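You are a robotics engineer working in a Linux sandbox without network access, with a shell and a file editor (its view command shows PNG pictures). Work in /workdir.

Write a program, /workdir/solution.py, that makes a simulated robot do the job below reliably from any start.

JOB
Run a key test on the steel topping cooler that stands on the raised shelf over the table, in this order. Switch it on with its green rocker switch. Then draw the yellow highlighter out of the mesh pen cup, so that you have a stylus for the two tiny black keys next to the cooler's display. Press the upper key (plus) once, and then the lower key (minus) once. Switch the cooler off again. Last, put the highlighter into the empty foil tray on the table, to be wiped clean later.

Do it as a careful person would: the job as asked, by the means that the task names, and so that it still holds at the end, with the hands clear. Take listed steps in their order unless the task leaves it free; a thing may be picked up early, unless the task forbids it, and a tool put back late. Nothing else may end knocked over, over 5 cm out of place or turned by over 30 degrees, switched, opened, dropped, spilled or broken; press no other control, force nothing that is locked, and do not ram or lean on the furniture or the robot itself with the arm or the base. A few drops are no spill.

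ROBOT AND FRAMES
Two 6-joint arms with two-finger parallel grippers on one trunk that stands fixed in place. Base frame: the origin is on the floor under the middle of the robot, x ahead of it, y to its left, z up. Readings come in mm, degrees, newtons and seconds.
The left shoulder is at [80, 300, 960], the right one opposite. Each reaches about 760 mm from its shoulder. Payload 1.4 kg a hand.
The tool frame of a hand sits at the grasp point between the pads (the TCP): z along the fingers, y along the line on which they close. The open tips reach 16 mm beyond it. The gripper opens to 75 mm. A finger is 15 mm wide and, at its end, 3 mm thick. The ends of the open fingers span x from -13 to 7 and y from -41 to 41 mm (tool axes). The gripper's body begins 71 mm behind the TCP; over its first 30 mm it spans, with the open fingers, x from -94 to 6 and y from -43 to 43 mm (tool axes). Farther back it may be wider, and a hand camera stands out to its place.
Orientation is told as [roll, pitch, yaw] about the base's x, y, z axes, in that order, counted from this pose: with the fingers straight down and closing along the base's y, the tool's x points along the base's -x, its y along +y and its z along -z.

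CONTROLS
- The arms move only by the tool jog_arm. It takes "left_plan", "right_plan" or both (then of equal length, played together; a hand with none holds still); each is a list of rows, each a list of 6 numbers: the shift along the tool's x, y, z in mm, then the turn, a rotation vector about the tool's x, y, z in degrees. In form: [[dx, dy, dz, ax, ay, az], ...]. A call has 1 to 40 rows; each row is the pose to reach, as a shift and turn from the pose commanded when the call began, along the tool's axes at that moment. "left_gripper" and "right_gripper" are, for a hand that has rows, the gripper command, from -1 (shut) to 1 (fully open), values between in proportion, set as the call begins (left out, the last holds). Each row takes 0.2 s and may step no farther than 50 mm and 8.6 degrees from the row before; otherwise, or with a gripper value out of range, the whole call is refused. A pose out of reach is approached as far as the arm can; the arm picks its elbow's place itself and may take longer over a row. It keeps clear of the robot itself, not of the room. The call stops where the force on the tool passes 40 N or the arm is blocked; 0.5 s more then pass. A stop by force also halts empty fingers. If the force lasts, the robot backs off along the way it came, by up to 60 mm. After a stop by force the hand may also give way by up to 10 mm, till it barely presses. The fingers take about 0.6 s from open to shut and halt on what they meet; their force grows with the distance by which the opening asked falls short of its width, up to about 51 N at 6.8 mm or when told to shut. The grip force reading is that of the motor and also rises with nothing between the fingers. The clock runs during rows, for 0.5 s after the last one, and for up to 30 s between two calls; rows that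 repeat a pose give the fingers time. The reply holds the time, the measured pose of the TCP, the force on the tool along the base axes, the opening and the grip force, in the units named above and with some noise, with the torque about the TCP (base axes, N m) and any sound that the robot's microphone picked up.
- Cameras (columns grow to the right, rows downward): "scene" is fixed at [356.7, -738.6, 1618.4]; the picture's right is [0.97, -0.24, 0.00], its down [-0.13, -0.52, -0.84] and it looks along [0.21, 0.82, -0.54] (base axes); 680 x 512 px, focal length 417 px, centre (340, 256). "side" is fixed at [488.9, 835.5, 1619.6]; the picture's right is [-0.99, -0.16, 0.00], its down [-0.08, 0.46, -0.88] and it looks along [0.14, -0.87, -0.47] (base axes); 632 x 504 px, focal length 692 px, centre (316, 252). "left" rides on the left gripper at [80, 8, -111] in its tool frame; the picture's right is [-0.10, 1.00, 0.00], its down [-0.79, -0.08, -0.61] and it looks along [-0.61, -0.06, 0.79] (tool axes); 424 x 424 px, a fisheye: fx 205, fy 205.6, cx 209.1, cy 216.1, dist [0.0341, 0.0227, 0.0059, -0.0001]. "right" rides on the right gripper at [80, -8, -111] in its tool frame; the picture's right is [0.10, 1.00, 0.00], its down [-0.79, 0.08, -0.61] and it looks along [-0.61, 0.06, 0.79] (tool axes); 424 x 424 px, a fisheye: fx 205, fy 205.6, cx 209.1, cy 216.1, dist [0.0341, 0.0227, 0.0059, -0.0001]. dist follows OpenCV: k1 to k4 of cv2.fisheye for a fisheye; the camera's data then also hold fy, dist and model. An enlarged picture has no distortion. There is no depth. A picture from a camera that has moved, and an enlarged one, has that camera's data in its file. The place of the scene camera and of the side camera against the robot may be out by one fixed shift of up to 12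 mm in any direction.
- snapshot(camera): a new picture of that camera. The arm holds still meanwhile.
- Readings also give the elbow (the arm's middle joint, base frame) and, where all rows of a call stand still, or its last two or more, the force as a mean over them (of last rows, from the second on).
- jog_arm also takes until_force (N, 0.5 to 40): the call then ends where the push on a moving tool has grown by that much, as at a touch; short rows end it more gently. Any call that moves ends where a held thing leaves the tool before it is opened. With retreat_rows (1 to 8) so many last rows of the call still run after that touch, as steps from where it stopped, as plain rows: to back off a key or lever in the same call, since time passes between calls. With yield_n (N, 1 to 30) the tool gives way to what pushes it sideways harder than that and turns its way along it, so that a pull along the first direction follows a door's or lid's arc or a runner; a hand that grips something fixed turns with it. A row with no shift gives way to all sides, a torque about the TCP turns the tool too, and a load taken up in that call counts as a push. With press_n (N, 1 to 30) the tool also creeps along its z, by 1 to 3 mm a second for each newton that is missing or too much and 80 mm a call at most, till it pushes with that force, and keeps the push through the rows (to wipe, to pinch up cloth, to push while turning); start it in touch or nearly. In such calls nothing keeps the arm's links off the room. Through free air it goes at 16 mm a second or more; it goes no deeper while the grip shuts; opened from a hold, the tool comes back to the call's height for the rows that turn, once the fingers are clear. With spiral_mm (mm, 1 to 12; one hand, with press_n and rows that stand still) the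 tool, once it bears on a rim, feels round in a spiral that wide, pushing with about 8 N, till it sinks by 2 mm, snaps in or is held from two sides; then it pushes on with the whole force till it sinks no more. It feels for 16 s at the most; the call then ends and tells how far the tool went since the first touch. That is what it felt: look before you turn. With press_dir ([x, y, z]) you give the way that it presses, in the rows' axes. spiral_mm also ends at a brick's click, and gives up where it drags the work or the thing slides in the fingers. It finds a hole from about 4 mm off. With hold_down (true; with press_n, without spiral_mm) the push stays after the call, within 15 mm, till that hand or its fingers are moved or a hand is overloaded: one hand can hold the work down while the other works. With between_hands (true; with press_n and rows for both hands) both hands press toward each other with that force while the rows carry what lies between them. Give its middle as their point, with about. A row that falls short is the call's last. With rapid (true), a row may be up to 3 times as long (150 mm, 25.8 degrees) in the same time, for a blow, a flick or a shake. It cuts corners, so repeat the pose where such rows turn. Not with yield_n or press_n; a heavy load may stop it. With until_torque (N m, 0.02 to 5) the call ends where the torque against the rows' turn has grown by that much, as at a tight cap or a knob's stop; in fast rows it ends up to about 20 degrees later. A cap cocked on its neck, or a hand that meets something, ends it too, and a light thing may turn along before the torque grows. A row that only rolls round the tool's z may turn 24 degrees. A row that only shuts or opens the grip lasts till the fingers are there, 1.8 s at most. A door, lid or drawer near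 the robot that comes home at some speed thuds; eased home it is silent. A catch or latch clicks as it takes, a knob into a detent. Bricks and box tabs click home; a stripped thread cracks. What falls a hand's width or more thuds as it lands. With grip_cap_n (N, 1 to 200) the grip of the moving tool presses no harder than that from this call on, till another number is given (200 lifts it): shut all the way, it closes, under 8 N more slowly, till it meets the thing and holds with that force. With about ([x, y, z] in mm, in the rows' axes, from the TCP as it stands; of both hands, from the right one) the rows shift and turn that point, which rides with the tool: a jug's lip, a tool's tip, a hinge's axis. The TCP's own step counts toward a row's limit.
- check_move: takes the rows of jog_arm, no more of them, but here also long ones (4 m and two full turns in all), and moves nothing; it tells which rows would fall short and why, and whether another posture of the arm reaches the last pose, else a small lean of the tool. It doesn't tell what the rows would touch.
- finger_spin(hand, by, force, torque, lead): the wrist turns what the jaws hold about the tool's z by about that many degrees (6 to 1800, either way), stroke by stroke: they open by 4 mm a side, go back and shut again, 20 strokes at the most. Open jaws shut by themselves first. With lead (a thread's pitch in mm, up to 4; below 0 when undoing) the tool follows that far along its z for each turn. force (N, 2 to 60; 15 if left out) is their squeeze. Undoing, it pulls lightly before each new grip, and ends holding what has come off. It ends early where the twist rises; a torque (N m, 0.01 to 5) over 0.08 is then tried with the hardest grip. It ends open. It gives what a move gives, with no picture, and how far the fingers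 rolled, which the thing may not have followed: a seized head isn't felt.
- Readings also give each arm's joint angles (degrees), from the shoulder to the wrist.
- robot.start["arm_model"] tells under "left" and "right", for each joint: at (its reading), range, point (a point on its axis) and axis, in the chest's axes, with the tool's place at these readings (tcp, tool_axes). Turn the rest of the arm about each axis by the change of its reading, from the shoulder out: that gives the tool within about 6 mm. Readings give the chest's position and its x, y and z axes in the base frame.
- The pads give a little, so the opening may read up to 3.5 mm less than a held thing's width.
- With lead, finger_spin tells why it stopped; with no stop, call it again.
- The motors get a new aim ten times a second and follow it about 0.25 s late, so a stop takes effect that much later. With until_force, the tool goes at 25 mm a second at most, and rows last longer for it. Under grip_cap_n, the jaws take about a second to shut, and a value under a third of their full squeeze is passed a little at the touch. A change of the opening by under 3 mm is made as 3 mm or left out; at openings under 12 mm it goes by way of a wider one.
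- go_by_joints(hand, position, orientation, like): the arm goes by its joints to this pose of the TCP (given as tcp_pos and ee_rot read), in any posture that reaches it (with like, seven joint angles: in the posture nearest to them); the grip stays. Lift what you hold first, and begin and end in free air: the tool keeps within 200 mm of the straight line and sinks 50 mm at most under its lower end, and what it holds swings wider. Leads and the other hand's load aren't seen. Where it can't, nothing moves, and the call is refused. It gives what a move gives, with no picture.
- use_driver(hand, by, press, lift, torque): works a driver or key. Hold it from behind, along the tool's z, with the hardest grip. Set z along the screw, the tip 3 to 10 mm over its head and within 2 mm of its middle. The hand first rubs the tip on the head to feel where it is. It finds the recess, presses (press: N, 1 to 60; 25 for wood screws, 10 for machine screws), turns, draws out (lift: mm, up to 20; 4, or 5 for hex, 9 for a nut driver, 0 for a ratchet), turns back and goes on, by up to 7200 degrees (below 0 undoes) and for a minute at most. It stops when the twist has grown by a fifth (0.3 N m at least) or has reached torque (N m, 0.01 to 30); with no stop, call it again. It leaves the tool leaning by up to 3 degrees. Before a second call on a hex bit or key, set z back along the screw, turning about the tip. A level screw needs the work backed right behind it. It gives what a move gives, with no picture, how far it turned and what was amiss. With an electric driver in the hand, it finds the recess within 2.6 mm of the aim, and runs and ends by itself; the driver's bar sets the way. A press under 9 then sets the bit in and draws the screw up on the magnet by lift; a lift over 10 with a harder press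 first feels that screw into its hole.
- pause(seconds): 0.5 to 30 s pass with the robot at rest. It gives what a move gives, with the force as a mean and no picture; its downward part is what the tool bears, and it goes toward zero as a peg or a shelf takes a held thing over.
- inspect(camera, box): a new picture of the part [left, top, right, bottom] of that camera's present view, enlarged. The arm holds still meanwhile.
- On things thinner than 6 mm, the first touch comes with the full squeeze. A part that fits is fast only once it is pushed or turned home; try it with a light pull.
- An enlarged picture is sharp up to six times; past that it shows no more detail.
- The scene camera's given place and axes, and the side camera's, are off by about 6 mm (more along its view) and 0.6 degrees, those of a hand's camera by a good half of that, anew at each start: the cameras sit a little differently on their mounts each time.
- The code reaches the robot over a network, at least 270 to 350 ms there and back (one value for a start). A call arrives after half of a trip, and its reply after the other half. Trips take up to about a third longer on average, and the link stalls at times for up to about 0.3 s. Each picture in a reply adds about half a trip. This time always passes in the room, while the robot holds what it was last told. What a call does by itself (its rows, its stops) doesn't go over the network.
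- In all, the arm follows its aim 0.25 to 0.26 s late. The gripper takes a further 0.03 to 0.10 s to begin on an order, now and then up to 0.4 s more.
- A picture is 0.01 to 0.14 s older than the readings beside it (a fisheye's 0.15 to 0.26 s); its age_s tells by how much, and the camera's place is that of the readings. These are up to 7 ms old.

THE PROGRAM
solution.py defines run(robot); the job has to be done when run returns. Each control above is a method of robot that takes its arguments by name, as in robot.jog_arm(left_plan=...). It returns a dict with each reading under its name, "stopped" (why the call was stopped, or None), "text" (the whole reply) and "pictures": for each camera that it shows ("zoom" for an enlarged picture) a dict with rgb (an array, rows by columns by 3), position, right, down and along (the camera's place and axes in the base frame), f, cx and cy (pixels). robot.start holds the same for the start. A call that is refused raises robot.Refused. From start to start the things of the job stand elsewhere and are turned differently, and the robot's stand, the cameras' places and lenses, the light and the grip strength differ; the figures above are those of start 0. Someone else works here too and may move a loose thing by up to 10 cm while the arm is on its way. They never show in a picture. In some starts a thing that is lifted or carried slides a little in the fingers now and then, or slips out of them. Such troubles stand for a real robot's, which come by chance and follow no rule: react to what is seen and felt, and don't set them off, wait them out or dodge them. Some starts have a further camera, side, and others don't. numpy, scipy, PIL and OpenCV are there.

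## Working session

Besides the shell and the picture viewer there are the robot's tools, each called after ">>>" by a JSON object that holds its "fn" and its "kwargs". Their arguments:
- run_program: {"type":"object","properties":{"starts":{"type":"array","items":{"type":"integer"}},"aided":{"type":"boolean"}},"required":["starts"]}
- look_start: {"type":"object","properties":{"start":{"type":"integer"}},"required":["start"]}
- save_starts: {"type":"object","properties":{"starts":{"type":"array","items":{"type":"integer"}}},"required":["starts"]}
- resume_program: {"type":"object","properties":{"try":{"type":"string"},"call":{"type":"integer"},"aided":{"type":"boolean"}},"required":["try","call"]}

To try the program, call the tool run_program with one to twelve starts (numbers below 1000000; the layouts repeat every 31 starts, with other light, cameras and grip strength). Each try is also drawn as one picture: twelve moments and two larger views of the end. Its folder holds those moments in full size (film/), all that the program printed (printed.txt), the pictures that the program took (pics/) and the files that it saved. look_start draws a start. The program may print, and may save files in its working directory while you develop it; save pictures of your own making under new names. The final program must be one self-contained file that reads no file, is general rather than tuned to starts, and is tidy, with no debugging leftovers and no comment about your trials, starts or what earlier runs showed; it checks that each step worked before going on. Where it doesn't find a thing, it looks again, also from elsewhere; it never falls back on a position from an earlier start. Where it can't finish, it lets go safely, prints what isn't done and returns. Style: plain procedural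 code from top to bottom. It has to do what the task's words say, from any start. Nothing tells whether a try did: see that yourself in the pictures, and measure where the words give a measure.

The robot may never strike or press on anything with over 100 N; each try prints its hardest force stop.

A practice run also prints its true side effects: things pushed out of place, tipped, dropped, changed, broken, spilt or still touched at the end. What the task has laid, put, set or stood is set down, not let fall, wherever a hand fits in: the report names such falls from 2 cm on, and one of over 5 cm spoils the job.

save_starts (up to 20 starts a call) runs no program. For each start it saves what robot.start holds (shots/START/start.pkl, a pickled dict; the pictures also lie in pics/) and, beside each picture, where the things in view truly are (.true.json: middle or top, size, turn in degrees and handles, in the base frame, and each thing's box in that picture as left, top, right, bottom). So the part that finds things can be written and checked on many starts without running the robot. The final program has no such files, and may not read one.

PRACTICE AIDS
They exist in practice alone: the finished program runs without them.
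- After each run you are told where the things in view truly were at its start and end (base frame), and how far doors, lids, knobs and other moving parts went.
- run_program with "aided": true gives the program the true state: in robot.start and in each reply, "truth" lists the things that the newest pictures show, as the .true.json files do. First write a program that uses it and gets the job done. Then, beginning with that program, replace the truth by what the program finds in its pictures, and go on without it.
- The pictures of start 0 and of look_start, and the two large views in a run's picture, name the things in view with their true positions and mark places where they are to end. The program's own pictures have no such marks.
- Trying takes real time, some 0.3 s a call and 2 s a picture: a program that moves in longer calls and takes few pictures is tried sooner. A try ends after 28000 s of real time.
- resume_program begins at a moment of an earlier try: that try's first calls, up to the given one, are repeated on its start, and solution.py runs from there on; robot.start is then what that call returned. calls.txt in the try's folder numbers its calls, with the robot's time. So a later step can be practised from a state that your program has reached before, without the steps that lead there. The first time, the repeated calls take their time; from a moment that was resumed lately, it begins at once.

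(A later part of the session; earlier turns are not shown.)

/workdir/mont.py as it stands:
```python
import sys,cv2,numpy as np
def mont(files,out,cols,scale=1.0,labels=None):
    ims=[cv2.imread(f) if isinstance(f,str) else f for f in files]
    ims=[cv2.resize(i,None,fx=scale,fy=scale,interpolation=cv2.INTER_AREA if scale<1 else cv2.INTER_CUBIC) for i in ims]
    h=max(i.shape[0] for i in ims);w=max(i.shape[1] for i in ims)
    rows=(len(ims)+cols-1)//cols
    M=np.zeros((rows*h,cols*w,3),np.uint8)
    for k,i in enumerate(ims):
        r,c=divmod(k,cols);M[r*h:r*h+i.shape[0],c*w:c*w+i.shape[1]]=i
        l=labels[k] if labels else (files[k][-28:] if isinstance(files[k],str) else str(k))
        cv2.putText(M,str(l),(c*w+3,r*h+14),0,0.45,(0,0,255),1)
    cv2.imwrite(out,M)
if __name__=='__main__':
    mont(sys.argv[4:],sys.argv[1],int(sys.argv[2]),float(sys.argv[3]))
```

```bash
cd /workdir && cat src/f_panel.py src/h_press.py src/i_tray.py; cat dev/dbg.py dev/replay.py pv.py lv.py
```

```text
# ---------------------------------------------------------------- finding the cooler

def lookout(rig, hand, bearing=0.0):
    """A drawn-in posture with the camera facing the room."""
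    return np.array([bearing * rig[hand]["signs"][0], -35, 118, 17, 90, 0])


def withdraw(rig, hand):
    if np.abs(joints(rig, hand) - lookout(rig, hand)).max() > 8:
        travel(rig, hand, lookout(rig, hand))


def raise_hands(rig):
    for hand in HANDS:
        anchor(rig, hand)
    for hand in HANDS:
        T = tool_pose(rig, hand)
        if T[2, 3] < ABOVE_THINGS:
            glide(rig, hand, pose(turn([0, -25, 0]) @ T[:3, :3], T[:3, 3] + [-10, 0, 170]), 25)
        withdraw(rig, hand)


def sight_panel(rig, hand, doubt=8.0, learn=True):
    """Measure the panel with a hand's camera. Gives the tool's pose as the panel tells it, or None."""
    picture = photograph(rig, hand)
    guess = inv(picture["pose"]) @ rig["panel"]
    if doubt > 20:
        guess, doubt = search_panel(picture, picture["pose"]), 8.0
        if guess is None:
            return None
    if opening(rig, hand) > 60:
        tips = fit_fingers(picture, inv(rig[hand]["mount"]), opening(rig, hand))
        rig[hand]["fingertips"] += [] if tips is None else [tips]
    if length(guess[:3, 3]) > 330:
        picture = photograph(rig, hand, carry(picture["pose"] @ guess, np.r_[PANEL_LIGHT, VENTS - 9]))
    centres, radii = balls(rig, hand, joints(rig, hand))
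    centres = carry(inv(picture["pose"]), centres)
    found = fit_panel(picture, guess, doubt, (centres, radii * (length(centres) > 90)))
    if found is None:
        return None
    seen, information = found
    if learn:
        spread = 4 * np.linalg.inv(information + 1e-4 * np.eye(6)) + np.diag(np.square([1, 1, 1, 0.25, 0.25, 0.25]))
        weight = np.linalg.cholesky(np.linalg.inv(spread)).T
        rig["sights"].append((hand, joints(rig, hand) - rig[hand]["offsets"], seen, weight))
        calibrate(rig)
    return rig["panel"] @ inv(mount(rig, hand) @ seen)


def find_panel(rig):
    for hand, bearing in (("left", 0), ("right", 0), ("left", 45), ("right", -45), ("left", -35), ("right", 35),
                          ("left", 20), ("right", -20), ("left", 75), ("right", -75)):
        travel(rig, hand, lookout(rig, hand, bearing))
        picture = photograph(rig, hand)
        seen = search_panel(picture, picture["pose"])
        if seen is not None:
            rig["panel"] = picture["pose"] @ seen
            if sight_panel(rig, hand, 15) is not None:
                return
            rig["panel"] = None
    raise Stuck("the cooler's panel was not found")


def learn_arm(rig, hand):
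    """Look at the panel from several postures, which tells the arm's true joint angles and its camera's place."""
    middle = carry(rig["panel"], [0, -50, -30])
    toward = unit((middle - rig[hand]["foot"]) * [1, 1, 0])
    distance = length((middle - rig[hand]["foot"])[:2])
    seen = 0
    for back, height, pitch, swing, roll in ((230, 0, 20, 0, 0), (180, -110, 5, -20, -60), (150, 10, -10, 0, -90),
                                             (170, -20, -5, 20, 70), (140, -30, -12, 0, 0)):
        R = turn(swing * UP) @ axes(toward, np.cross(UP, toward)) @ turn([0, pitch, 0]) @ turn([0, 0, roll])
        backs = back + np.arange(0, 700, 10.0)
        reach = np.minimum(distance, 760) - backs
        places = np.c_[rig[hand]["foot"][:2] + reach[:, None] * toward[:2], np.full(len(backs), middle[2] + height)]
        best = best_pose(rig, hand, pose(R, places), np.where(reach > 300, backs, np.inf), 45, high=True)
        if best is not None:
            travel(rig, hand, pose(R, places[best]))
            seen += sight_panel(rig, hand, 40 if seen < 2 else 15) is not None
    return seen >= 2


# ---------------------------------------------------------------- pressing

MOST_FORCE = 30.0


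def stylus(rig, hand):
    """The frame, in the tool's, of the end that presses (z along it, x across its wide side), and half its width."""
    if rig["holder"] != hand:
        return shift([1, 0, 16]), 5.0
    ends = [rig["grasp"] @ pose(turn(flip * AHEAD), [0, 0, 0]) @ shift(PEN_HALF * UP) for flip in (0, 180)]
    return max(ends, key=lambda end: length(end[:3, 3])), PEN_HALF[0] - PEN_ROUNDING


def stiffness(arm, q, point):
    """The force (N) with which a point of the tool pushes for each mm that its aim lies beyond it."""
    J = np.degrees(jacobian(arm, q, point))
    return inv(J / (1000 * STIFFNESS) @ np.swapaxes(J, -1, -2) + 1e-3 * np.eye(3))


def plan_press(rig, hand, spot):
    """The tool's pose with the stylus on a spot of the panel, its wide side level; None if there is none.

    The push should run square to the panel and along the stylus, and the elbow should be well bent.
    """
    end, half = stylus(rig, hand)
    inward, held = rig["panel"][:3, 0], rig["holder"] == hand
    yaw, pitch, roll, side = grid(np.arange(-30, 31, 3), np.arange(-15 if held else -30, 16, 3), [-14, -7, 0, 7, 14], [-90, 90]).T
    R = turn(yaw[:, None] * UP) @ turn(pitch[:, None] * LEFT) @ FINGERS_AHEAD @ turn((roll + side)[:, None] * UP)
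    poses = rig["panel"] @ pose(R, spot - half * np.abs(R[:, :1, 0]) * AHEAD) @ inv(end)
    q, spare = inverse(rig[hand], shift((15 if held else 5) * inward) @ poses)
    push = unit(stiffness(rig[hand], q, end[:3, 3]) @ inward)
    lever = np.sum(np.cross(poses[:, :3, :3] @ end[:3, 3], push) * poses[:, :3, 1], 1)
    cost = (np.hypot(yaw, pitch + held * pitch) + np.abs(roll) + angle(push, inward) + 2 * np.abs(lever)) / 10
    best = best_pose(rig, hand, poses, cost + strain(spare) + (2 if held else 12) * strain(q[:, 2] - rig[hand]["limits"][2, 0]), 2)
    return None if best is None else poses[best]


def advance(arm, q, point, way, aside, square):
    """The joints' turns that push a point of the tool a few newtons farther along a way, and steer it aside.

    square is the share of the push's sideways part that is left out, so that a point in touch doesn't skid.
    """
    J, force = jacobian(arm, q, point), stiffness(arm, q, point) @ way
    force -= square * (force @ np.cross(UP, way)) * np.cross(UP, way)
    turns = np.degrees(np.degrees(J.T @ force) / (1000 * STIFFNESS))
    turns *= min(np.clip(3.5 / (force @ way), 1.2, 4), 3 / abs(turns[2]))
    turns[:2] += np.linalg.solve(np.c_[J[:, :2], way], aside)[:2]
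    return turns


def press(rig, hand, spot):
    """Lead the stylus to a spot of the panel by eye, press ever harder till it clicks, and draw back."""
    arm, panel = rig[hand], rig["panel"][:3, :3]
    inward, T = panel[:, 0], plan_press(rig, hand, spot)
    if T is None:
        raise Stuck("the panel is out of reach")
    planned, tolerance = T @ stylus(rig, hand)[0], np.array([12, 5.5] if rig["holder"] else [6, 4])
    travel(rig, hand, shift(-45 * inward) @ T)
    rig["heard"], target, force = "", None, 0
    try:
        for _ in range(30):
            if rig["holder"] and target is None and measure_grasp(rig) > 15:
                raise Stuck("the highlighter has slid in the fingers")
            end, seen = stylus(rig, hand)[0], sight_panel(rig, hand, learn=False)
            if seen is None:
                raise Stuck("the panel is hidden")
            miss = (planned - seen @ end)[:3, 3] @ panel
            on_spot, clicked = np.all(np.abs(miss[1:]) < tolerance + max(miss[0] - 6, 0) / 2), "click" in rig["heard"]
            if force > MOST_FORCE or (clicked and not (on_spot and rig["holder"])):
                break
            if miss[0] > 22 or not on_spot:
                glide(rig, hand, shift(panel @ miss - 13 * inward) @ tool_pose(rig, hand), 5)
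                target, force = None, 0
                continue
            if target is None:
                target, lead = joints(rig, hand), spring(rig, hand)
            square = np.interp(force, [1, 3], [0, 0.6]) if rig["holder"] else 0
            turns = advance(arm, target, end[:3, 3], inward, panel @ (miss * [0, 0.4, 0.4]), square)
            target, lead = target + turns, friction_lead(arm, turns, lead)
            if target[2] < arm["limits"][2, 0] + 1:
                break
            command(rig, hand, [target - turns + lead, target + lead], 2)
            lag = jacobian(arm, joints(rig, hand), end[:3, 3]) @ (target - joints(rig, hand))
            force = inward @ stiffness(arm, joints(rig, hand), end[:3, 3]) @ (lag - 0.3 * inward)
            if clicked:
                break
    except Stopped:
        print("The press ended at the force limit.")
    finally:
        glide(rig, hand, shift(-45 * inward) @ tool_pose(rig, hand), 5)


def display_lit(rig, hand):
    window = carry(rig["panel"], grid([0], np.arange(-4, 46), np.arange(-60, -37)))
    picture = photograph(rig, hand, window)
    uv = pixels(picture, carry(inv(picture["pose"]), window))
    red, green, _ = (sample(channel, uv) for channel in np.moveaxis(colours(picture), 2, 0))
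    return np.mean((red > 1.4 * green) & (red > green + 55)) > 0.03


def take_stylus(rig, spot=PLUS_KEY):
    """Get the highlighter into the hand nearer the panel, held so that it can press a spot."""
    hand = nearer_hand(rig, rig["panel"])
    if not rig["holder"]:
        find_pen(rig)
        pick_up(rig, hand)
    for _ in range(3):
        if rig["holder"] == hand and stylus(rig, hand)[0][2, 3] > 55 and plan_press(rig, hand, spot) is not None:
            return withdraw(rig, other(hand))
        hand_over(rig)
    raise Stuck("the highlighter can't be held for pressing")


def switch(rig, on):
    """Flip the rocker: with the shut fingers if the hand is empty and reaches it, else with the highlighter at its edge."""
    hand, spot = nearer_hand(rig, rig["panel"]), ROCKER_ON if on else ROCKER_OFF
    if not rig["holder"]:
        set_fingers(rig, hand, 0)
    if rig["holder"] or rig["setbacks"] >= 3 or plan_press(rig, hand, spot) is None:
        spot = spot * [1, 1, 1.4]
        take_stylus(rig, spot)
    press(rig, hand, spot)
    if display_lit(rig, hand) != on:
        raise Stuck("the rocker didn't flip")


def press_key(rig, key):
    """Press a key till it has clicked once, aiming a little away from its neighbour."""
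    spot = key + 3 * unit(2 * key - PLUS_KEY - MINUS_KEY)
    if "click" not in rig["heard"]:
        take_stylus(rig, spot)
        press(rig, rig["holder"], spot)
    if "click" not in rig["heard"]:
        raise Stuck("the key didn't click")

# ---------------------------------------------------------------- laying the highlighter down

def on_table(rig, x, y):
    """A frame on the table top at this place of the panel's frame."""
    return rig["panel"] @ shift([x, y, TABLE_Z - rig["panel"][2, 3]])


def sight_tray(rig, camera, guess, doubt):
    """Measure the tray, up to doubt mm from a guess. False if it isn't there; it may show faintly if it lies as before."""
    picture = photograph(rig, camera, carry(guess, CORNERS * (TRAY_RIM + [doubt, doubt, 0])))
    tray, plain = search_tray(picture, guess, [doubt, doubt])
    known = rig["tray"]
    as_before = known is not None and length((tray - known)[:3, 3]) < 40 and abs(tray[:3, 0] @ known[:3, 1]) < 0.09
    if plain < (0.42 if as_before else 0.58):
        return False
    rig["tray"] = tray
    return True


def find_tray(rig):
    for camera in viewpoints(rig):
        guess, _ = search_tray(photograph(rig, camera), on_table(rig, -110, -380), [190, 380])
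        if sight_tray(rig, camera, guess, 40):
            return
    raise Stuck("the tray was not found")


def look_at_tray(rig, hand):
    if not (aim_camera(rig, hand, rig["tray"][:3, 3], 290) and any(sight_tray(rig, hand, rig["tray"], doubt) for doubt in (40, 130))):
        raise Stuck("the tray isn't where it was")


def plan_laying(rig, floor, spread):
    """The cost and the tool's poses of the gentlest way to lay the highlighter within spread (x, y) of a level frame.

    Its free end is set on the floor; then it swivels between the pads while the hand lowers the other end.
    """
    hand, grasp = rig["holder"], rig["grasp"]
    along = grasp[:3, 2] * np.sign(grasp[:3, 2] @ grasp[:3, 3])
    end = pose(axes(along, LEFT), grasp[:3, 3])
    end = end @ shift([np.abs(end[:3, 0] @ grasp[:3, :2]) @ PEN_HALF[:2], 0, PEN_HALF[2]])
    yaw, x, y = grid(np.arange(0, 360, 9), np.linspace(-0.8, 0.8, 5), [-0.6, 0, 0.6]).T
    heading = turn(yaw[:, None] * UP)
    free = spread - np.abs(heading[:, :2, :2]) @ PEN_HALF[::-2]
    margin = (free - np.abs(np.c_[x, y] * free)).min(1)
    rests = floor @ pose(heading, np.c_[np.c_[x, y] * free, 0 * x]) @ shift([PEN_HALF[2], 0, 3])
    rest, tilt, rock, swivel = grid(np.flatnonzero(margin > -12), range(0, 41, 5), range(-54, 55, 18), range(0, 91, 15)).T.astype(int)

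    def tool(to_go, chosen=slice(None)):
        R = turn((tilt + 0.7 * to_go * swivel)[chosen, None] * LEFT) @ FINGERS_AHEAD @ turn(rock[chosen, None] * UP)
        creep, swivelled = 0.15 * to_go * swivel[chosen, None] * AHEAD, turn((1 - to_go) * swivel[chosen, None] * LEFT)
        return rests[rest[chosen]] @ pose(R, creep) @ inv(end) @ pose(swivelled, 0 * UP)

    q, spare = zip(*(inverse(rig[hand], poses) for poses in (tool(0), tool(1), shift(60 * UP) @ tool(1))))
    cost = (np.interp(tilt, [0, 15, 20, 40], [0, 1.5, 4, 10]) + np.abs(rock) / 15 + swivel / 40
            + np.interp(margin[rest], [-12, 0, 20], [7, 3, 0]) + strain(np.min(spare, 0)))
    released, width = dict(rig, holder=None), opening(rig, hand) + 14
    best = cheapest(cost, lambda part: np.c_[gaps(released, hand, q[0][part], width), gaps(rig, hand, q[1][part])].min(-1) > 5)
    return (np.inf, None) if best is None else (cost[best], np.array([tool(to_go, best) for to_go in np.linspace(1, 0, 9)]))


def hover(rig, hand, T):
    """Travel to a place above a pose, clear of all loose things, drawn in as far as the arm's reach asks."""
    height, inward = grid(range(60, 141, 20), range(-100, 200, 10)).T
    poses = shift(height[:, None] * UP + inward[:, None] * unit((rig[hand]["foot"] - T[:3, 3]) * [1, 1, 0])) @ T
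    best = best_pose(rig, hand, poses, (np.abs(inward) - 2 * height) / 10, 5)
    if best is None:
        raise Stuck("there is no room above the place")
    travel(rig, hand, poses[best])


def set_down(rig, poses):
    """Lower the highlighter through these poses of the tool in a light grip, let go and lift the hand off."""
    hand, start, width = rig["holder"], tool_pose(rig, rig["holder"]), opening(rig, rig["holder"])
    glide(rig, hand, shift(60 * UP) @ poses[0])
    glide(rig, hand, poses[0], 6, learn=False)
    set_fingers(rig, hand, 0, grip_cap_n=4)
    follow(rig, hand, inverse(rig[hand], poses)[0], 5, learn=False)
    set_fingers(rig, hand, width + 14)
    rig.update(holder=None, pen=None)
    glide(rig, hand, poses[-1] @ shift(-60 * UP), 7)
    glide(rig, hand, start)


def lies_in_tray(rig):
    """Look whether the highlighter shows within the tray's rim."""
    hand = nearer_hand(rig, rig["tray"])
    look_at_tray(rig, hand)
    picture = photograph(rig, hand, carry(rig["tray"], CORNERS * (TRAY_RIM + [30, 30, 0])))
    camera = inv(rig["tray"]) @ picture["pose"]
    for patch in yellow_patches(picture, 4)[:1]:
        ways = rays(picture, patch) @ camera[:3, :3].T
        crossings = camera[:2, 3] + ways[:, :2] * (TRAY_RIM[2] - camera[2, 3]) / ways[:, 2:]
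        area = len(patch) * (length(camera[:3, 3]) / picture["f"]) ** 2
        return area > 400 and np.mean(box_distance(crossings, TRAY_RIM[:2]) < 0) > 0.9
    return False


def put_in_tray(rig):
    if rig["setbacks"]:
        find_tray(rig)
    hand = nearer_hand(rig, rig["tray"])
    if not rig["holder"]:
        if lies_in_tray(rig):
            return
        withdraw(rig, hand)
        find_pen(rig)
        pick_up(rig, hand)
    if rig["holder"] != hand and plan_laying(rig, rig["tray"], TRAY_FLOOR)[0] > 5:
        hand_over(rig)
    withdraw(rig, other(rig["holder"]))
    look_at_tray(rig, rig["holder"])
    poses = plan_laying(rig, rig["tray"], TRAY_FLOOR)[1]
    if poses is None:
        hand_over(rig)
        raise Stuck("the tray was out of reach with that grasp")
    hover(rig, rig["holder"], poses[0])
    if measure_grasp(rig) > 15:
        raise Stuck("the highlighter has slid in the fingers")
    set_down(rig, poses)
    if not lies_in_tray(rig):
        raise Stuck("the highlighter doesn't lie in the tray")

# ---- dev only
import pickle, time, sys
np.set_printoptions(suppress=True, linewidth=200, precision=1)
LOG = []; TRUTH = {}; TRACE = []
def say(*a):
    TRACE.append(' '.join(str(x) for x in a))
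def _who(n=2):
    f = sys._getframe(n); out = []
    while f and f.f_code.co_name != 'run':
        if not f.f_code.co_name.startswith(('_', '<')): out.append(f.f_code.co_name)
        f = f.f_back
    return '<'.join(dict.fromkeys(out[:4]))
_photograph = photograph
def photograph(rig, camera, *a, **k):
    p = _photograph(rig, camera, *a, **k)
    
    if not _who().startswith('sight_panel<press'): say('  pic', len(LOG), camera, _who())
    else: say('  pic', len(LOG))
    LOG.append((sys._getframe(1).f_code.co_name, dict(pictures={camera: p}, rig={k: (dict(v) if k in HANDS else v) for k, v in rig.items() if k not in ('robot', 'reading')}, reading={k: v for k, v in rig['reading'].items() if k != 'pictures'})))
    return p
_jog = jog
def jog(rig, hand, rows, width=None, **options):
    r = _jog(rig, hand, rows, width, **options)
    extra = [l for l in r['text'].split('\n') if not l.startswith(('left_', 'right_', 'chest', 'clock', 'left joints', 'right joints', 'stops so far'))]
    if extra or r['stopped']: say('!!! [%.0fs]' % r['clock'], hand, extra, r['stopped'], _who())
    if width is not None: say('  fingers', hand, width, '->', opening(rig, hand))
    return r
_follow = follow
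def follow(rig, hand, postures, *a, **k):
    _follow(rig, hand, postures, *a, **k)
    say('  [%.0fs]' % rig['reading']['clock'], hand, _who(), 'q', np.asarray(postures[-1]).round(), 'miss', tool_pose(rig, hand)[:3, 3] - forward(rig[hand], postures[-1])[:3, 3], 'spring', (100 * spring(rig, hand)).round().astype(int))
_fit_pen = fit_pen
def fit_pen(views, guess, sigma):
    r = _fit_pen(views, guess, sigma)
    say('    fit_pen', len(views), step_of(inv(guess) @ r[0]), '%.1f %.2f' % r[1:], r[0][:3, 3], 'tilt %.0f' % angle(r[0][:3, 2], UP))
    return r
_measure_grasp = measure_grasp
def measure_grasp(rig):
    r = _measure_grasp(rig); g = rig['grasp']
    say('    grasp', g[:3, 3], 'slant %.1f' % np.degrees(np.arctan2(g[0, 2], g[2, 2])), 'ends', carry(g, [0, 0, 59]), carry(g, [0, 0, -59]), 'w', opening(rig, rig['holder']), 'slid %.1f' % r); return r
def savelog():
    pickle.dump(LOG, open('log.pkl', 'wb')); open('trace.txt', 'w').write('\n'.join(TRACE) + '\n')
_search_tray = search_tray
def search_tray(p, frame, spread):
    r = _search_tray(p, frame, spread); say('    tray', step_of(r[0])[[0, 1, 5]], 'moved', step_of(inv(frame) @ r[0])[[0, 1, 5]], '%.2f' % r[1]); return r
_command = command
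def command(rig, hand, aims, *a):
    _command(rig, hand, aims, *a); f = sys._getframe(1)
    if f.f_code.co_name == 'press':
        L = f.f_locals; say('    stroke miss', L['miss'], 'force before %.1f' % L['force'], 'reading', np.array(rig['reading'][hand + '_ft_force']) @ L['panel'], 'q3 %.0f' % L['target'][2])
_plan_laying = plan_laying
def plan_laying(rig, floor, spread):
    c, T = _plan_laying(rig, floor, spread)
    say('    laying', rig['holder'], '%.1f' % c, *(() if T is None else ('tcp', (inv(floor) @ T[0])[:3, 3], (inv(floor) @ T[-1])[:3, 3], 'pitch %.0f %.0f' % tuple(angle(T[[0, -1], :3, 2], UP) - 90), 'rock %.0f' % (angle(T[-1, :3, 1], UP) - 90), inverse(rig[rig['holder']], T[-1])[0].round())))
    return c, T
_attempt = attempt
def attempt(rig, action, *a):
    say('=====', action.__name__, *a); r = _attempt(rig, action, *a)
    if action is get_ready: say('panel', step_of(rig['panel']), len(rig['sights']), [(np.r_[rig[h]['offsets'], rig[h]['mount_error'], rig[h]['foot_error']], len(rig[h]['fingertips'])) for h in HANDS])
    return r
_print = print
def print(*a, **k):
    say('#####', *a); _print(*a, **k)
_run = run
def run(robot):
    try: _run(robot)
    finally: savelog()
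import sys,pickle; sys.path.insert(0,'.'); sys.path.insert(0,'dev')
from solution import *
np.set_printoptions(suppress=True,linewidth=200,precision=1)
_c={}
def load(run,i):
    if run not in _c: _c.clear(); _c[run]=pickle.load(open('runs/%s/log.pkl'%run,'rb'))
    e=_c[run][i][1]; rig=dict(e['rig'],reading=e['reading'])
    return rig,list(e['pictures'].values())[0]
def log(run):
    load(run,0); return _c[run]
# pv.py RUN cols scale idx... : pictures with the yellow outline drawn
import sys,lv
from solution import *
from mont import mont
P=lv.pics(sys.argv[1]); ims=[];lab=[]
for k in sys.argv[4:]:
    i,t,c,p=P[int(k)]; im=p['rgb'][:,:,::-1].copy(); m=yellowness(p)[1].astype(np.uint8)
    cv2.drawContours(im,cv2.findContours(m,cv2.RETR_LIST,cv2.CHAIN_APPROX_NONE)[0],-1,(255,0,0),1)
    ps=yellow_patches(p,12)
    v=ps and graze(p,np.concatenate([x for x in ps if len(x)>.1*len(ps[0])]))
    if v:
        for uv in pixels(p,v[1]@p['pose'][:3,:3]): cv2.circle(im,tuple(np.round(uv*8).astype(int)),10,(0,0,255),-1,cv2.LINE_AA,3)
    ims.append(im);lab.append(f'{i} {t} {c}')
mont(ims,'v/a.png',int(sys.argv[2]),float(sys.argv[3]),lab)
# lv.py cols scale RUN:i,j,k RUN:l ...  -> v/a.png
import sys,pickle,cv2
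from mont import mont
def pics(run):
    L=pickle.load(open(run+'/log.pkl','rb')); out=[]
    for i,(t,r) in enumerate(L):
        for c,p in (r.get('pictures') or {}).items(): out.append((i,t,c,p))
    return out
if __name__=='__main__':
    cols=int(sys.argv[1]); sc=float(sys.argv[2]); P=[]
    for a in sys.argv[3:]:
        r,ks=a.split(':'); A=pics('runs/'+r); P+=[A[int(k)] for k in ks.split(',')]
    mont([p[3]['rgb'][:,:,::-1].copy() for p in P],'v/a.png',cols,sc,[f'{p[0]} {p[1]} {p[2]}' for p in P])
```

```bash
cd /workdir && ls runs/014_start70; grep -n "put_in_tray" runs/014_start70/trace.txt | head -2; awk '/===== put_in_tray/{f=1} f' runs/014_start70/trace.txt | cut -c1-210 | head -150
```

```text
calls.txt
film
film.png
log.pkl
pics
printed.txt
solution.py
trace.txt
200:===== put_in_tray
203:  [241s] left travel<hand_over<put_in_tray<attempt q [  5.  22. 102. -48.  38.  88.] miss [ 0.1  0.7 -0.2] spring [ -4  56  40 -98 -20  -6]
===== put_in_tray
    laying left inf
  fingers right 50 -> 50.0
  [241s] left travel<hand_over<put_in_tray<attempt q [  5.  22. 102. -48.  38.  88.] miss [ 0.1  0.7 -0.2] spring [ -4  56  40 -98 -20  -6]
  [246s] right travel<hand_over<put_in_tray<attempt q [ 15.  13. 117. -52.  50.  85.] miss [0.9 0.7 1. ] spring [  17   59  -19 -108  -16   46]
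  pic 83 left view_pen<measure_grasp<hand_over
    fit_pen 1 [-1.2  0.5 -0.3 -0.3 -1.8 -0.2] 6.4 0.96 [ 528.8   52.4 1146.4] tilt 87
    grasp [32.7 -0.5 38.7] slant -134.6 ends [-9.3 -0.8 -2.8] [74.7 -0.2 80.1] w 13.0 slid 3.2
  fingers right 40.0 -> 39.9
  [249s] right glide<close_on_pen<hand_over<put_in_tray q [ 16.  12. 119. -52.  52.  85.] miss [ 1.2 -0.4 -2.3] spring [ 28 -73  42 -87  16   9]
  pic 84 right view_pen<close_on_pen<hand_over<put_in_tray
    fit_pen 1 [-0.2  1.7 10.4  0.1  1.7 -1.4] 17.2 0.90 [ 530.7   62.6 1148.7] tilt 87
  [252s] right glide<close_on_pen<hand_over<put_in_tray q [ 19.  17. 110. -49.  53.  83.] miss [-0.3 -0.9 -1.4] spring [ 36  62 -71  71  28 -45]
  pic 85 right view_pen<close_on_pen<hand_over<put_in_tray
    fit_pen 1 [-2.6 -0.2  1.1  0.1  2.4 -1. ] 11.6 0.94 [ 533.4   63.2 1149.3] tilt 88
  [255s] right glide<close_on_pen<hand_over<put_in_tray q [ 21.  24.  98. -43.  53.  81.] miss [-0.4  0.5 -0.7] spring [ 23  70 -62  31 -24  -2]
  pic 86 right view_pen<close_on_pen<hand_over<put_in_tray
    fit_pen 1 [-1.6  1.7 -0.5  0.7  2.  -1.2] 10.9 0.98 [ 534.3   62.5 1151.4] tilt 90
  [257s] right glide<close_on_pen<hand_over<put_in_tray q [ 20.  25.  95. -41.  50.  80.] miss [-0.4 -0.2  1.1] spring [-23  77 -73  74 -29 -36]
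  pic 87 right view_pen<close_on_pen<hand_over<put_in_tray
    fit_pen 1 [-1.1 -1.3 -2.3 -0.3 -0.4  0.3] 8.0 0.91 [ 535.5   60.1 1150.5] tilt 89
  [259s] right glide<close_on_pen<hand_over<put_in_tray q [ 20.  25.  96. -42.  50.  80.] miss [-0.   0.1  1.1] spring [-22  68  59 -69 -19  26]
  pic 88 right view_pen<close_on_pen<hand_over<put_in_tray
    fit_pen 1 [-0.5  0.5  0.6  0.3  0.1 -0.3] 6.9 0.95 [ 535.8   60.7 1151.1] tilt 89
  fingers right 0 -> 13.0
  fingers left 50 -> 50.0
  [266s] left glide<hand_over<put_in_tray<attempt q [ -2.  17. 112. -56.  32.  92.] miss [-1.2 -1.6  3.2] spring [-28 -65  57 -62 -23  39]
  [270s] left travel<withdraw<hand_over<put_in_tray q [ -0. -35. 118.  17.  90.   0.] miss [-1.5  0.6  1.5] spring [ 27 -22  17  43  29 -19]
  pic 89 right view_pen<measure_grasp<hand_over
    fit_pen 1 [ 25.6   1.3 -16.   -0.3 -15.6  -0.2] 54.0 0.50 [ 510.1   47.4 1142.5] tilt 84
    grasp [36.1  1.3 18. ] slant 9.4 ends [45.7  1.6 76.2] [ 26.4   1.1 -40.2] w 13.0 slid 45.3
!!! [274s] right ['heard: thud, thud', 'stopped in row 12 (right hand): the held thing left the tool; the commanded pose is now the measured one'] stopped in row 12 (right hand): the held thing left the tool; t
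##### Setback: the highlighter slipped out of the fingers
  [278s] right travel<withdraw<back_off<attempt q [  0. -35. 118.  17.  90.   0.] miss [-0.6 -0.5  2.2] spring [ -12  -59   94 -107   28  -21]
  pic 90 scene find_tray<put_in_tray<attempt
    tray [ 636.  -252.4   42.1] moved [-13.5 -90.4  40.5] 0.47
  pic 91 scene sight_tray<find_tray<put_in_tray<attempt
    tray [ 632.6 -245.1   46.6] moved [2.4 7.7 4.5] 0.62
  [285s] right travel<aim_camera<look_at_tray<lies_in_tray q [ 7. 23. 73. 44. 91.  1.] miss [1.1 0.4 0.2] spring [ 21  39 -17  39  14  13]
  pic 92 right sight_tray<look_at_tray<lies_in_tray<put_in_tray
    tray [ 605.  -243.8   46.6] moved [-18.  21.  -0.] 0.83
  pic 93 right lies_in_tray<put_in_tray<attempt
  [289s] right travel<withdraw<put_in_tray<attempt q [  0. -35. 118.  17.  90.   0.] miss [-0.3  0.6  0.4] spring [ -8 -42  60 -73   9 -27]
  pic 94 scene find_pen<put_in_tray<attempt
  pic 95 scene find_pen<put_in_tray<attempt
    fit_pen 1 [-0.2 -1.1  0.9  1.4 -2.8 -1.7] 4.6 0.95 [ 502.4 -227.7  877.3] tilt 69
    fit_pen 1 [-3.5  7.7  0.8 11.4  5.4 -4.7] 13.0 0.92 [ 486.9 -194.3  909.1] tilt 47
    fit_pen 1 [ -3.8  -1.3   4.4 -10.7  -4.3  -2.1] 7.6 0.93 [ 519.7 -242.2  855.7] tilt 79
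  fingers left 75 -> 75.0
  [296s] left travel<aim_camera<pick_up<put_in_tray q [ 34.  38.  53.  44.  52. -32.] miss [ 2.  -1.3  7. ] spring [ 24  16 128 -40 -34 -29]
  pic 96 left view_pen<pick_up<put_in_tray<attempt
  [300s] left travel<aim_camera<pick_up<put_in_tray q [ 68.  43.  44.  49. 129.  33.] miss [-1.1 -0.8  1.5] spring [ 10  64 -33  32  35  53]
  pic 97 left view_pen<pick_up<put_in_tray<attempt
    fit_pen 2 [  2.1   1.3  -1.6   3.2  -0.4 -20.3] 67.9 0.46 [ 500.  -234.6  858.3] tilt 93
    fit_pen 2 [ 4.8  2.5 -1.7 -0.6  2.  14.4] 65.9 0.41 [ 500.8 -235.2  857.2] tilt 92
    fit_pen 2 [ 10.2 -19.6  -2.6  19.5   4.6  20.6] 73.5 0.42 [ 499.2 -234.2  858.9] tilt 86
##### Setback: the highlighter could not be measured
  [306s] left travel<withdraw<back_off<attempt q [ -0. -35. 118.  17.  90.   0.] miss [0.1 0.5 4.8] spring [ 38 -23  43  -4  58 -62]
  pic 98 scene find_tray<put_in_tray<attempt
    tray [ 631.3 -245.9   46.6] moved [-18.  -83.8  45. ] 0.45
  pic 99 scene sight_tray<find_tray<put_in_tray<attempt
    tray [ 634.5 -244.8   46.6] moved [ 3.  -1.5 -0. ] 0.65
  [313s] right travel<aim_camera<look_at_tray<lies_in_tray q [ 7. 23. 73. 44. 91.  1.] miss [-0.   0.3  0. ] spring [ 19  52 -39  50  17   7]
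  pic 100 right sight_tray<look_at_tray<lies_in_tray<put_in_tray
    tray [ 606.8 -243.5   46.6] moved [-18.  21.  -0.] 0.83
  pic 101 right lies_in_tray<put_in_tray<attempt
  [318s] right travel<withdraw<put_in_tray<attempt q [  0. -35. 118.  17.  90.   0.] miss [-0.1  0.2 -0.9] spring [  8 -14  -8  -1  40 -19]
  pic 102 scene find_pen<put_in_tray<attempt
  pic 103 scene find_pen<put_in_tray<attempt
    fit_pen 1 [ 1.2  1.3 -0.8  0.3 -1.3 -1.5] 6.2 0.91 [ 500.7 -227.3  878.9] tilt 68
    fit_pen 1 [-0.7  8.6  2.3 11.5  3.  -4.3] 16.2 0.83 [ 485.  -193.9  910.8] tilt 47
    fit_pen 1 [ -4.1  -2.3   5.6 -11.5  -3.4  -1.2] 10.3 0.89 [ 520.1 -244.1  854.7] tilt 78
  fingers right 75 -> 75.0
  [323s] right travel<aim_camera<pick_up<put_in_tray q [ 16.  21.  74.  59. 109.  34.] miss [-1.2 -0.5 -0.7] spring [  32   91 -107   88   52   47]
  pic 104 right view_pen<pick_up<put_in_tray<attempt
  [328s] right travel<aim_camera<pick_up<put_in_tray q [  6.  17.  80.  57.  72. -31.] miss [ 0.2  1.2 -0.4] spring [-35  59  40 -42 -36 -33]
  pic 105 right view_pen<pick_up<put_in_tray<attempt
    fit_pen 2 [ -2.2  -5.6   2.5  -0.1   3.  -12.3] 18.3 0.87 [ 503.9 -234.8  851.4] tilt 90
    fit_pen 2 [ 7.4 -3.8  1.8 -2.7  1.3 29.1] 25.5 0.82 [ 502.  -236.4  854.6] tilt 91
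    fit_pen 2 [  9.9 -23.5 -12.1  22.9  10.4  14.6] 26.4 0.87 [ 503.8 -234.9  851.7] tilt 90
##### Setback: no grasp reaches the highlighter
  [332s] right travel<withdraw<back_off<attempt q [  0. -35. 118.  17.  90.   0.] miss [ 0.4 -0.6 -0.1] spring [ -4 -47  55 -58  54  39]
  pic 106 scene find_tray<put_in_tray<attempt
    tray [ 631.3 -245.9   46.6] moved [-18.  -83.8  45. ] 0.47
  pic 107 scene sight_tray<find_tray<put_in_tray<attempt
    tray [ 634.5 -244.8   46.6] moved [ 3.  -1.5 -0. ] 0.65
  [339s] right travel<aim_camera<look_at_tray<lies_in_tray q [ 7. 23. 73. 44. 91.  1.] miss [-0.9  0.5  0.9] spring [  4  78 -74  50  -4  25]
  pic 108 right sight_tray<look_at_tray<lies_in_tray<put_in_tray
    tray [ 605.7 -242.4   46.6] moved [-18.   22.5  -0. ] 0.84
  pic 109 right lies_in_tray<put_in_tray<attempt
  [343s] right travel<withdraw<put_in_tray<attempt q [  0. -35. 118.  17.  90.   0.] miss [-1.2  1.1  0.4] spring [-33 -12  37 -60 -20 -22]
  pic 110 scene find_pen<put_in_tray<attempt
  pic 111 scene find_pen<put_in_tray<attempt
    fit_pen 1 [ 0.8  0.4 -0.3  0.4 -1.5 -1.4] 4.8 0.94 [ 501.2 -227.9  878.3] tilt 68
    fit_pen 1 [-1.5  8.1  1.7 11.5  3.5 -4.7] 14.5 0.87 [ 485.5 -194.5  910.1] tilt 47
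    fit_pen 1 [ -4.3  -2.9   6.4 -11.5  -3.5  -1.5] 9.1 0.92 [ 520.5 -244.8  854.1] tilt 78
  fingers left 75 -> 75.0
  [350s] left travel<aim_camera<pick_up<put_in_tray q [ 34.  38.  53.  45.  52. -32.] miss [ 3.6 -0.5  4.4] spring [ 16 -21 195 -83 -53 -31]
  pic 112 left view_pen<pick_up<put_in_tray<attempt
  [354s] left travel<aim_camera<pick_up<put_in_tray q [ 68.  43.  44.  49. 129.  33.] miss [0.4 1.1 5.6] spring [ 26  86 -18  17  47  68]
  pic 113 left view_pen<pick_up<put_in_tray<attempt
    fit_pen 2 [  8.8   1.   -0.2   3.2  -0.4 -17.5] 71.6 0.44 [ 499.6 -235.8  858. ] tilt 93
    fit_pen 2 [ 5.2  1.2 -2.5 -0.4  2.1 13. ] 69.4 0.42 [ 500.3 -236.3  856.8] tilt 92
    fit_pen 2 [ 11.5 -20.3  -1.9  19.9   5.4  20.4] 78.0 0.42 [ 498.8 -235.4  858.4] tilt 87
##### Setback: the highlighter could not be measured
  [357s] left glide<back_off<attempt q [ 72.  36.  46.  56. 132.  38.] miss [ 2.6 -2.   0.1] spring [ 39 -71  40  52  34  69]
  [362s] left travel<withdraw<back_off<attempt q [ -0. -35. 118.  17.  90.   0.] miss [-0.2 -0.7  2.2] spring [  3 -56  72 -43 -11 -36]
  pic 114 scene find_tray<put_in_tray<attempt
    tray [ 631.3 -245.9   46.6] moved [-18.  -83.8  45. ] 0.47
  pic 115 scene sight_tray<find_tray<put_in_tray<attempt
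    tray [ 633.4 -243.8   46.6] moved [ 3.  0. -0.] 0.64
  [369s] right travel<aim_camera<look_at_tray<lies_in_tray q [ 7. 23. 73. 44. 91.  1.] miss [ 0.3 -0.6 -0.8] spring [  22   83 -118  104   15   19]
  pic 116 right sight_tray<look_at_tray<lies_in_tray<put_in_tray
    tray [ 605.7 -242.4   46.6] moved [-18.  21.  -0.] 0.84
  pic 117 right lies_in_tray<put_in_tray<attempt
  [373s] right travel<withdraw<put_in_tray<attempt q [  0. -35. 118.  17.  90.   0.] miss [-0.4  1.3  0.4] spring [-54 -13  40 -58 -33 -28]
  pic 118 scene find_pen<put_in_tray<attempt
  pic 119 scene find_pen<put_in_tray<attempt
    fit_pen 1 [ 1.3  2.1 -1.4 -1.2  0.4 -2.4] 7.0 0.91 [ 499.4 -228.6  879.4] tilt 67
    fit_pen 1 [-2.4  8.6  1.5 10.5  4.5 -6.9] 17.3 0.82 [ 485.  -193.1  910.2] tilt 46
    fit_pen 1 [ -5.4  -2.3   6.7 -11.1  -3.7  -1. ] 12.4 0.85 [ 520.2 -243.8  854.7] tilt 79
  fingers right 75 -> 75.0
  [378s] right travel<aim_camera<pick_up<put_in_tray q [ 16.  20.  75.  59. 109.  34.] miss [0.1 0.  0.8] spring [ 31  88 -96  88  53  42]
  pic 120 right view_pen<pick_up<put_in_tray<attempt
  [382s] right travel<aim_camera<pick_up<put_in_tray q [  6.  17.  80.  57.  72. -31.] miss [ 2.3 -1.2 -3.7] spring [-25  33  27  -9 -30  -9]
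  pic 121 right view_pen<pick_up<put_in_tray<attempt
    fit_pen 2 [ -2.3  -5.2   2.5   0.1   3.  -11.8] 23.4 0.84 [ 503.5 -234.7  851.8] tilt 90
    fit_pen 2 [ 7.1 -3.9  1.5 -2.7  1.4 28.7] 28.9 0.77 [ 501.5 -236.6  854.9] tilt 91
    fit_pen 2 [  9.8 -23.3 -12.7  22.8  10.5  14.2] 31.4 0.83 [ 503.6 -234.6  851.6] tilt 90
  [390s] right travel<pick_up<put_in_tray<attempt q [-13.  23.  78.  76.  70. 105.] miss [-0.8 -0.8  3.1] spring [-21  73 -53  25 -37  23]
  fingers right 42.0 -> 42.0
  [394s] right glide<close_on_pen<pick_up<put_in_tray q [-13.  25.  94.  58.  70. 105.] miss [-0.5 -0.2 -0.5] spring [ -9  68   8 -17 -16   1]
  pic 122 right view_pen<close_on_pen<pick_up<put_in_tray
    fit_pen 3 [ 3.2 -0.2 -0.3 -0.3  0.1  8. ] 35.4 0.83 [ 500.6 -233.6  851. ] tilt 90
  [397s] right glide<close_on_pen<pick_up<put_in_tray q [-13.  34.  87.  64.  68. 105.] miss [ 0.8  1.9 11.7] spring [ 36 196 -46 -15  78  10]
  pic 123 right view_pen<close_on_pen<pick_up<put_in_tray
    fit_pen 3 [ 1.7  0.1  1.1 -0.3  0.2  5.9] 44.9 0.84 [ 499.6 -231.8  851. ] tilt 90
  [401s] right glide<close_on_pen<pick_up<put_in_tray q [-11.  40.  85.  65.  66. 106.] miss [ 2.6 -3.1 12.1] spring [  66  268   36 -106    1   32]
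  pic 124 right view_pen<close_on_pen<pick_up<put_in_tray
    fit_pen 3 [ 0.3 -0.4  0.3  0.   0.   4.6] 55.3 0.87 [ 499.4 -231.3  850.6] tilt 90
  [403s] right glide<close_on_pen<pick_up<put_in_tray q [-12.  45.  79.  71.  65. 105.] miss [ 3.2 -3.6 14. ] spring [ 118  313   95 -140   33   12]
  pic 125 right view_pen<close_on_pen<pick_up<put_in_tray
    fit_pen 3 [ 1.3 -0.6  0.1 -0.  -0.   4.7] 66.4 0.64 [ 498.3 -230.6  850.2] tilt 90
  [406s] right glide<close_on_pen<pick_up<put_in_tray q [-12.  49.  73.  78.  64. 105.] miss [ 5. -5. 16.] spring [ 128  356  115 -110   83   23]
  pic 126 right view_pen<close_on_pen<pick_up<put_in_tray
    fit_pen 3 [ 0.4  0.8 -0.1  0.1 -0.1  4.5] 73.8 0.53 [ 498.  -230.6  851.1] tilt 90
  fingers right 0 -> 0.0
  fingers right 42.0 -> 41.8
##### Setback: the fingers missed the highlighter
  [413s] right glide<back_off<attempt q [-16.  52.  54.  96.  62. 100.] miss [ 23.8  -7.5 -20.1] spring [-19  94 -84 260  39 -44]
```

```bash
cd /workdir && python3 pv.py runs/014_start70 3 0.8 96 97 104 105 122 123 && ls v
```

```text
Ws.pkl
a.png
b.png
panel.pkl
panel2.pkl
panel3.pkl
```

View /workdir/v/a.png

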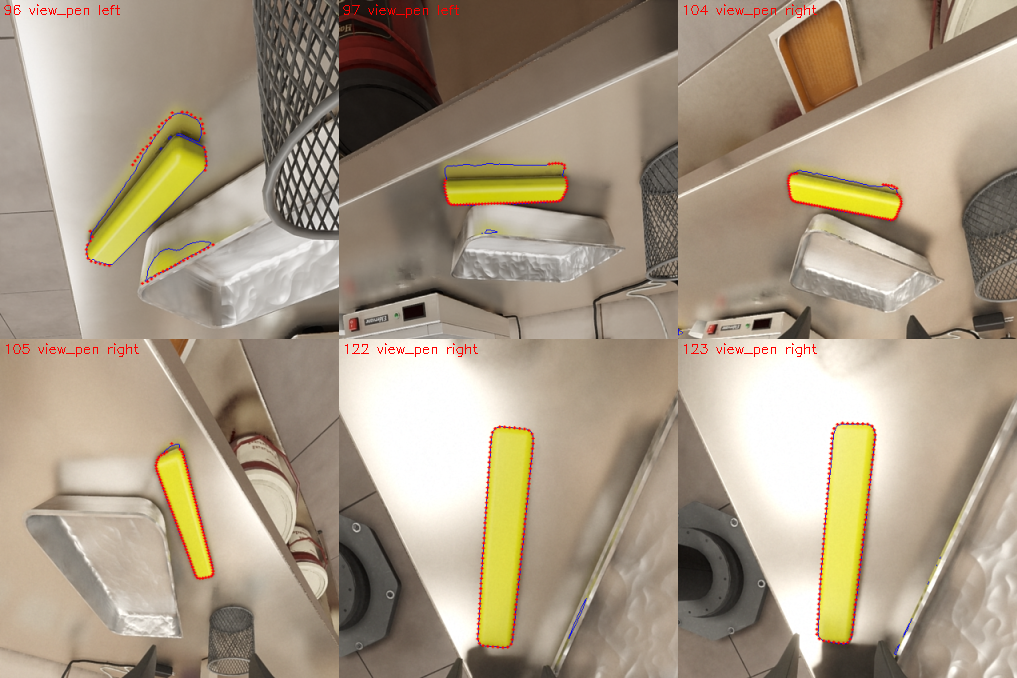

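```bash
cd /workdir && awk '/===== put_in_tray/{f=1} f' runs/014_start70/trace.txt | cut -c1-200 | tail -42; python3 lv.py 4 0.6 014_start70:124,125,126,89,151,152,153,155; cat runs/014_start70/printed.txt
```

```text
  fingers right 42.0 -> 42.0
  [497s] right glide<close_on_pen<pick_up<put_in_tray q [ -0.  29.  81.  63.  72. -56.] miss [ 0.6 -0.  -2.3] spring [-12  74 -20  18  34   6]
  pic 151 right view_pen<close_on_pen<pick_up<put_in_tray
    fit_pen 3 [ -2.9  -2.3   3.3   1.5   0.3 -14.6] 46.8 0.84 [ 498.8 -227.4  850.1] tilt 91
  [500s] right glide<close_on_pen<pick_up<put_in_tray q [ -4.  45.  63.  78.  63. -60.] miss [ 0.4 -0.4 -0.3] spring [-19  96 -98  79 -39 -24]
  pic 152 right view_pen<close_on_pen<pick_up<put_in_tray
    fit_pen 3 [-0.6  5.5 -2.2 -0.8 -0.1  6.3] 41.9 0.73 [ 499.8 -225.4  855.6] tilt 90
  [503s] right glide<close_on_pen<pick_up<put_in_tray q [  0.  39.  78.  63.  67. -56.] miss [ 1.2 -5.   7.2] spring [ 61  -2  72 -93 -53  15]
  pic 153 right view_pen<close_on_pen<pick_up<put_in_tray
    fit_pen 3 [-0.8 -5.9  3.1  0.6  0.1  6.7] 78.3 0.52 [ 497.7 -227.7  849.7] tilt 90
  [505s] right glide<close_on_pen<pick_up<put_in_tray q [  1.  33.  89.  51.  70. -55.] miss [ 2.  -2.3  9.8] spring [  64   70  123 -157  -44   11]
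  pic 154 right view_pen<close_on_pen<pick_up<put_in_tray
    fit_pen 3 [-1.8  0.1  0.5  1.1  0.2 -7.8] 62.1 0.78 [ 495.9 -227.2  849.6] tilt 91
  [508s] right glide<close_on_pen<pick_up<put_in_tray q [ -1.  39.  80.  61.  65. -57.] miss [ 4.  -4.2 13.2] spring [   8  248  -16   10 -110  -40]
  pic 155 right view_pen<close_on_pen<pick_up<put_in_tray
    fit_pen 3 [ 2.2 -0.5  0.  -0.9 -0.2  7.5] 73.7 0.48 [ 497.7 -228.3  849.1] tilt 90
  fingers right 0 -> 23.1
  [514s] right glide<pick_up<put_in_tray<attempt q [ -1.  39.  52.  88.  65. -57.] miss [-0.4  1.4 -6.6] spring [  7  80 -91  49 -33  -8]
  pic 156 right view_pen<measure_grasp<pick_up
    fit_pen 1 [-0.1 12.1 -2.6 -1.9  0.1 -0. ] 32.7 0.67 [ 503.  -229.2  965.5] tilt 88
    grasp [-44.4   0.2  27.7] slant 113.4 ends [9.8 0.1 4.2] [-98.5   0.3  51.1] w 23.1 slid 19.7
  [518s] right travel<aim_camera<look_at_tray<put_in_tray q [ 3. 23. 73. 44. 91.  1.] miss [  0.7   4.  -13.5] spring [ 25 -97  27 -59  29  46]
  pic 157 right sight_tray<look_at_tray<put_in_tray<attempt
    tray [ 634.9 -288.1   61.6] moved [-1.5  1.5 -0. ] 0.66
    laying right 3.3 tcp [-50.1  -3.4  26.7] [-50.1  -3.4  26.7] pitch 65 65 rock 18 [ -3.  49.  61.  49.  77. -75.]
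  [522s] right travel<hover<put_in_tray<attempt q [ -3.  41.  42.  75.  77. -75.] miss [ 1.6  2.5 -3.4] spring [-16  25   6   3 -17   4]
  pic 158 right view_pen<measure_grasp<put_in_tray
    fit_pen 1 [ 0.1  1.1  2.3 -0.6 -0.2 -0.1] 30.4 0.62 [ 593.4 -283.6 1003. ] tilt 85
    grasp [-42.7  -0.1  25.7] slant 114.0 ends [11.2  0.1  1.7] [-96.6  -0.3  49.8] w 23.1 slid 2.9
  [526s] right glide<set_down<put_in_tray<attempt q [ -3.  49.  46.  63.  77. -75.] miss [-1.1  0.2 -2.5] spring [-18  52  21 -78   7  27]
  [530s] right glide<set_down<put_in_tray<attempt q [ -3.  49.  61.  49.  77. -75.] miss [7.  1.5 0. ] spring [  4  -7 122  43 142  11]
  fingers right 0 -> 23.7
  [534s] right set_down<put_in_tray<attempt q [ -3.  49.  61.  49.  77. -75.] miss [ 3.2  3.5 -1.2] spring [ 18 -56  19 136  64 -28]
  fingers right 37.1 -> 36.8
  [539s] right glide<set_down<put_in_tray<attempt q [ -5.  42.  60.  56.  76. -77.] miss [ 0.6  1.5 -4.8] spring [-22 -78 -77  88 -21 -24]
  [542s] right glide<set_down<put_in_tray<attempt q [ -3.  42.  41.  76.  76. -76.] miss [-0.4  2.1  1.5] spring [  22  121 -148  121   30   20]
  [546s] right travel<aim_camera<look_at_tray<lies_in_tray q [ 3. 23. 74. 44. 91.  1.] miss [ 1.3  0.6 -1.1] spring [  23 -118  113 -109   29   54]
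  pic 159 right sight_tray<look_at_tray<lies_in_tray<put_in_tray
    tray [ 639.7 -285.6   61.6] moved [ 4.5 -3.  -0. ] 0.70
  pic 160 right lies_in_tray<put_in_tray<attempt
===== clear_hands
  [550s] right travel<withdraw<clear_hands<attempt q [  0. -35. 118.  17.  90.   0.] miss [-2.   0.8  2.7] spring [ -14  -53  103 -117    6  -22]
Setback: the highlighter slipped out of the fingers
Setback: the highlighter could not be measured
Setback: no grasp reaches the highlighter
Setback: the highlighter could not be measured
Setback: the fingers missed the highlighter
Setback: no grasp reaches the highlighter
Setback: no grasp reaches the highlighter
```

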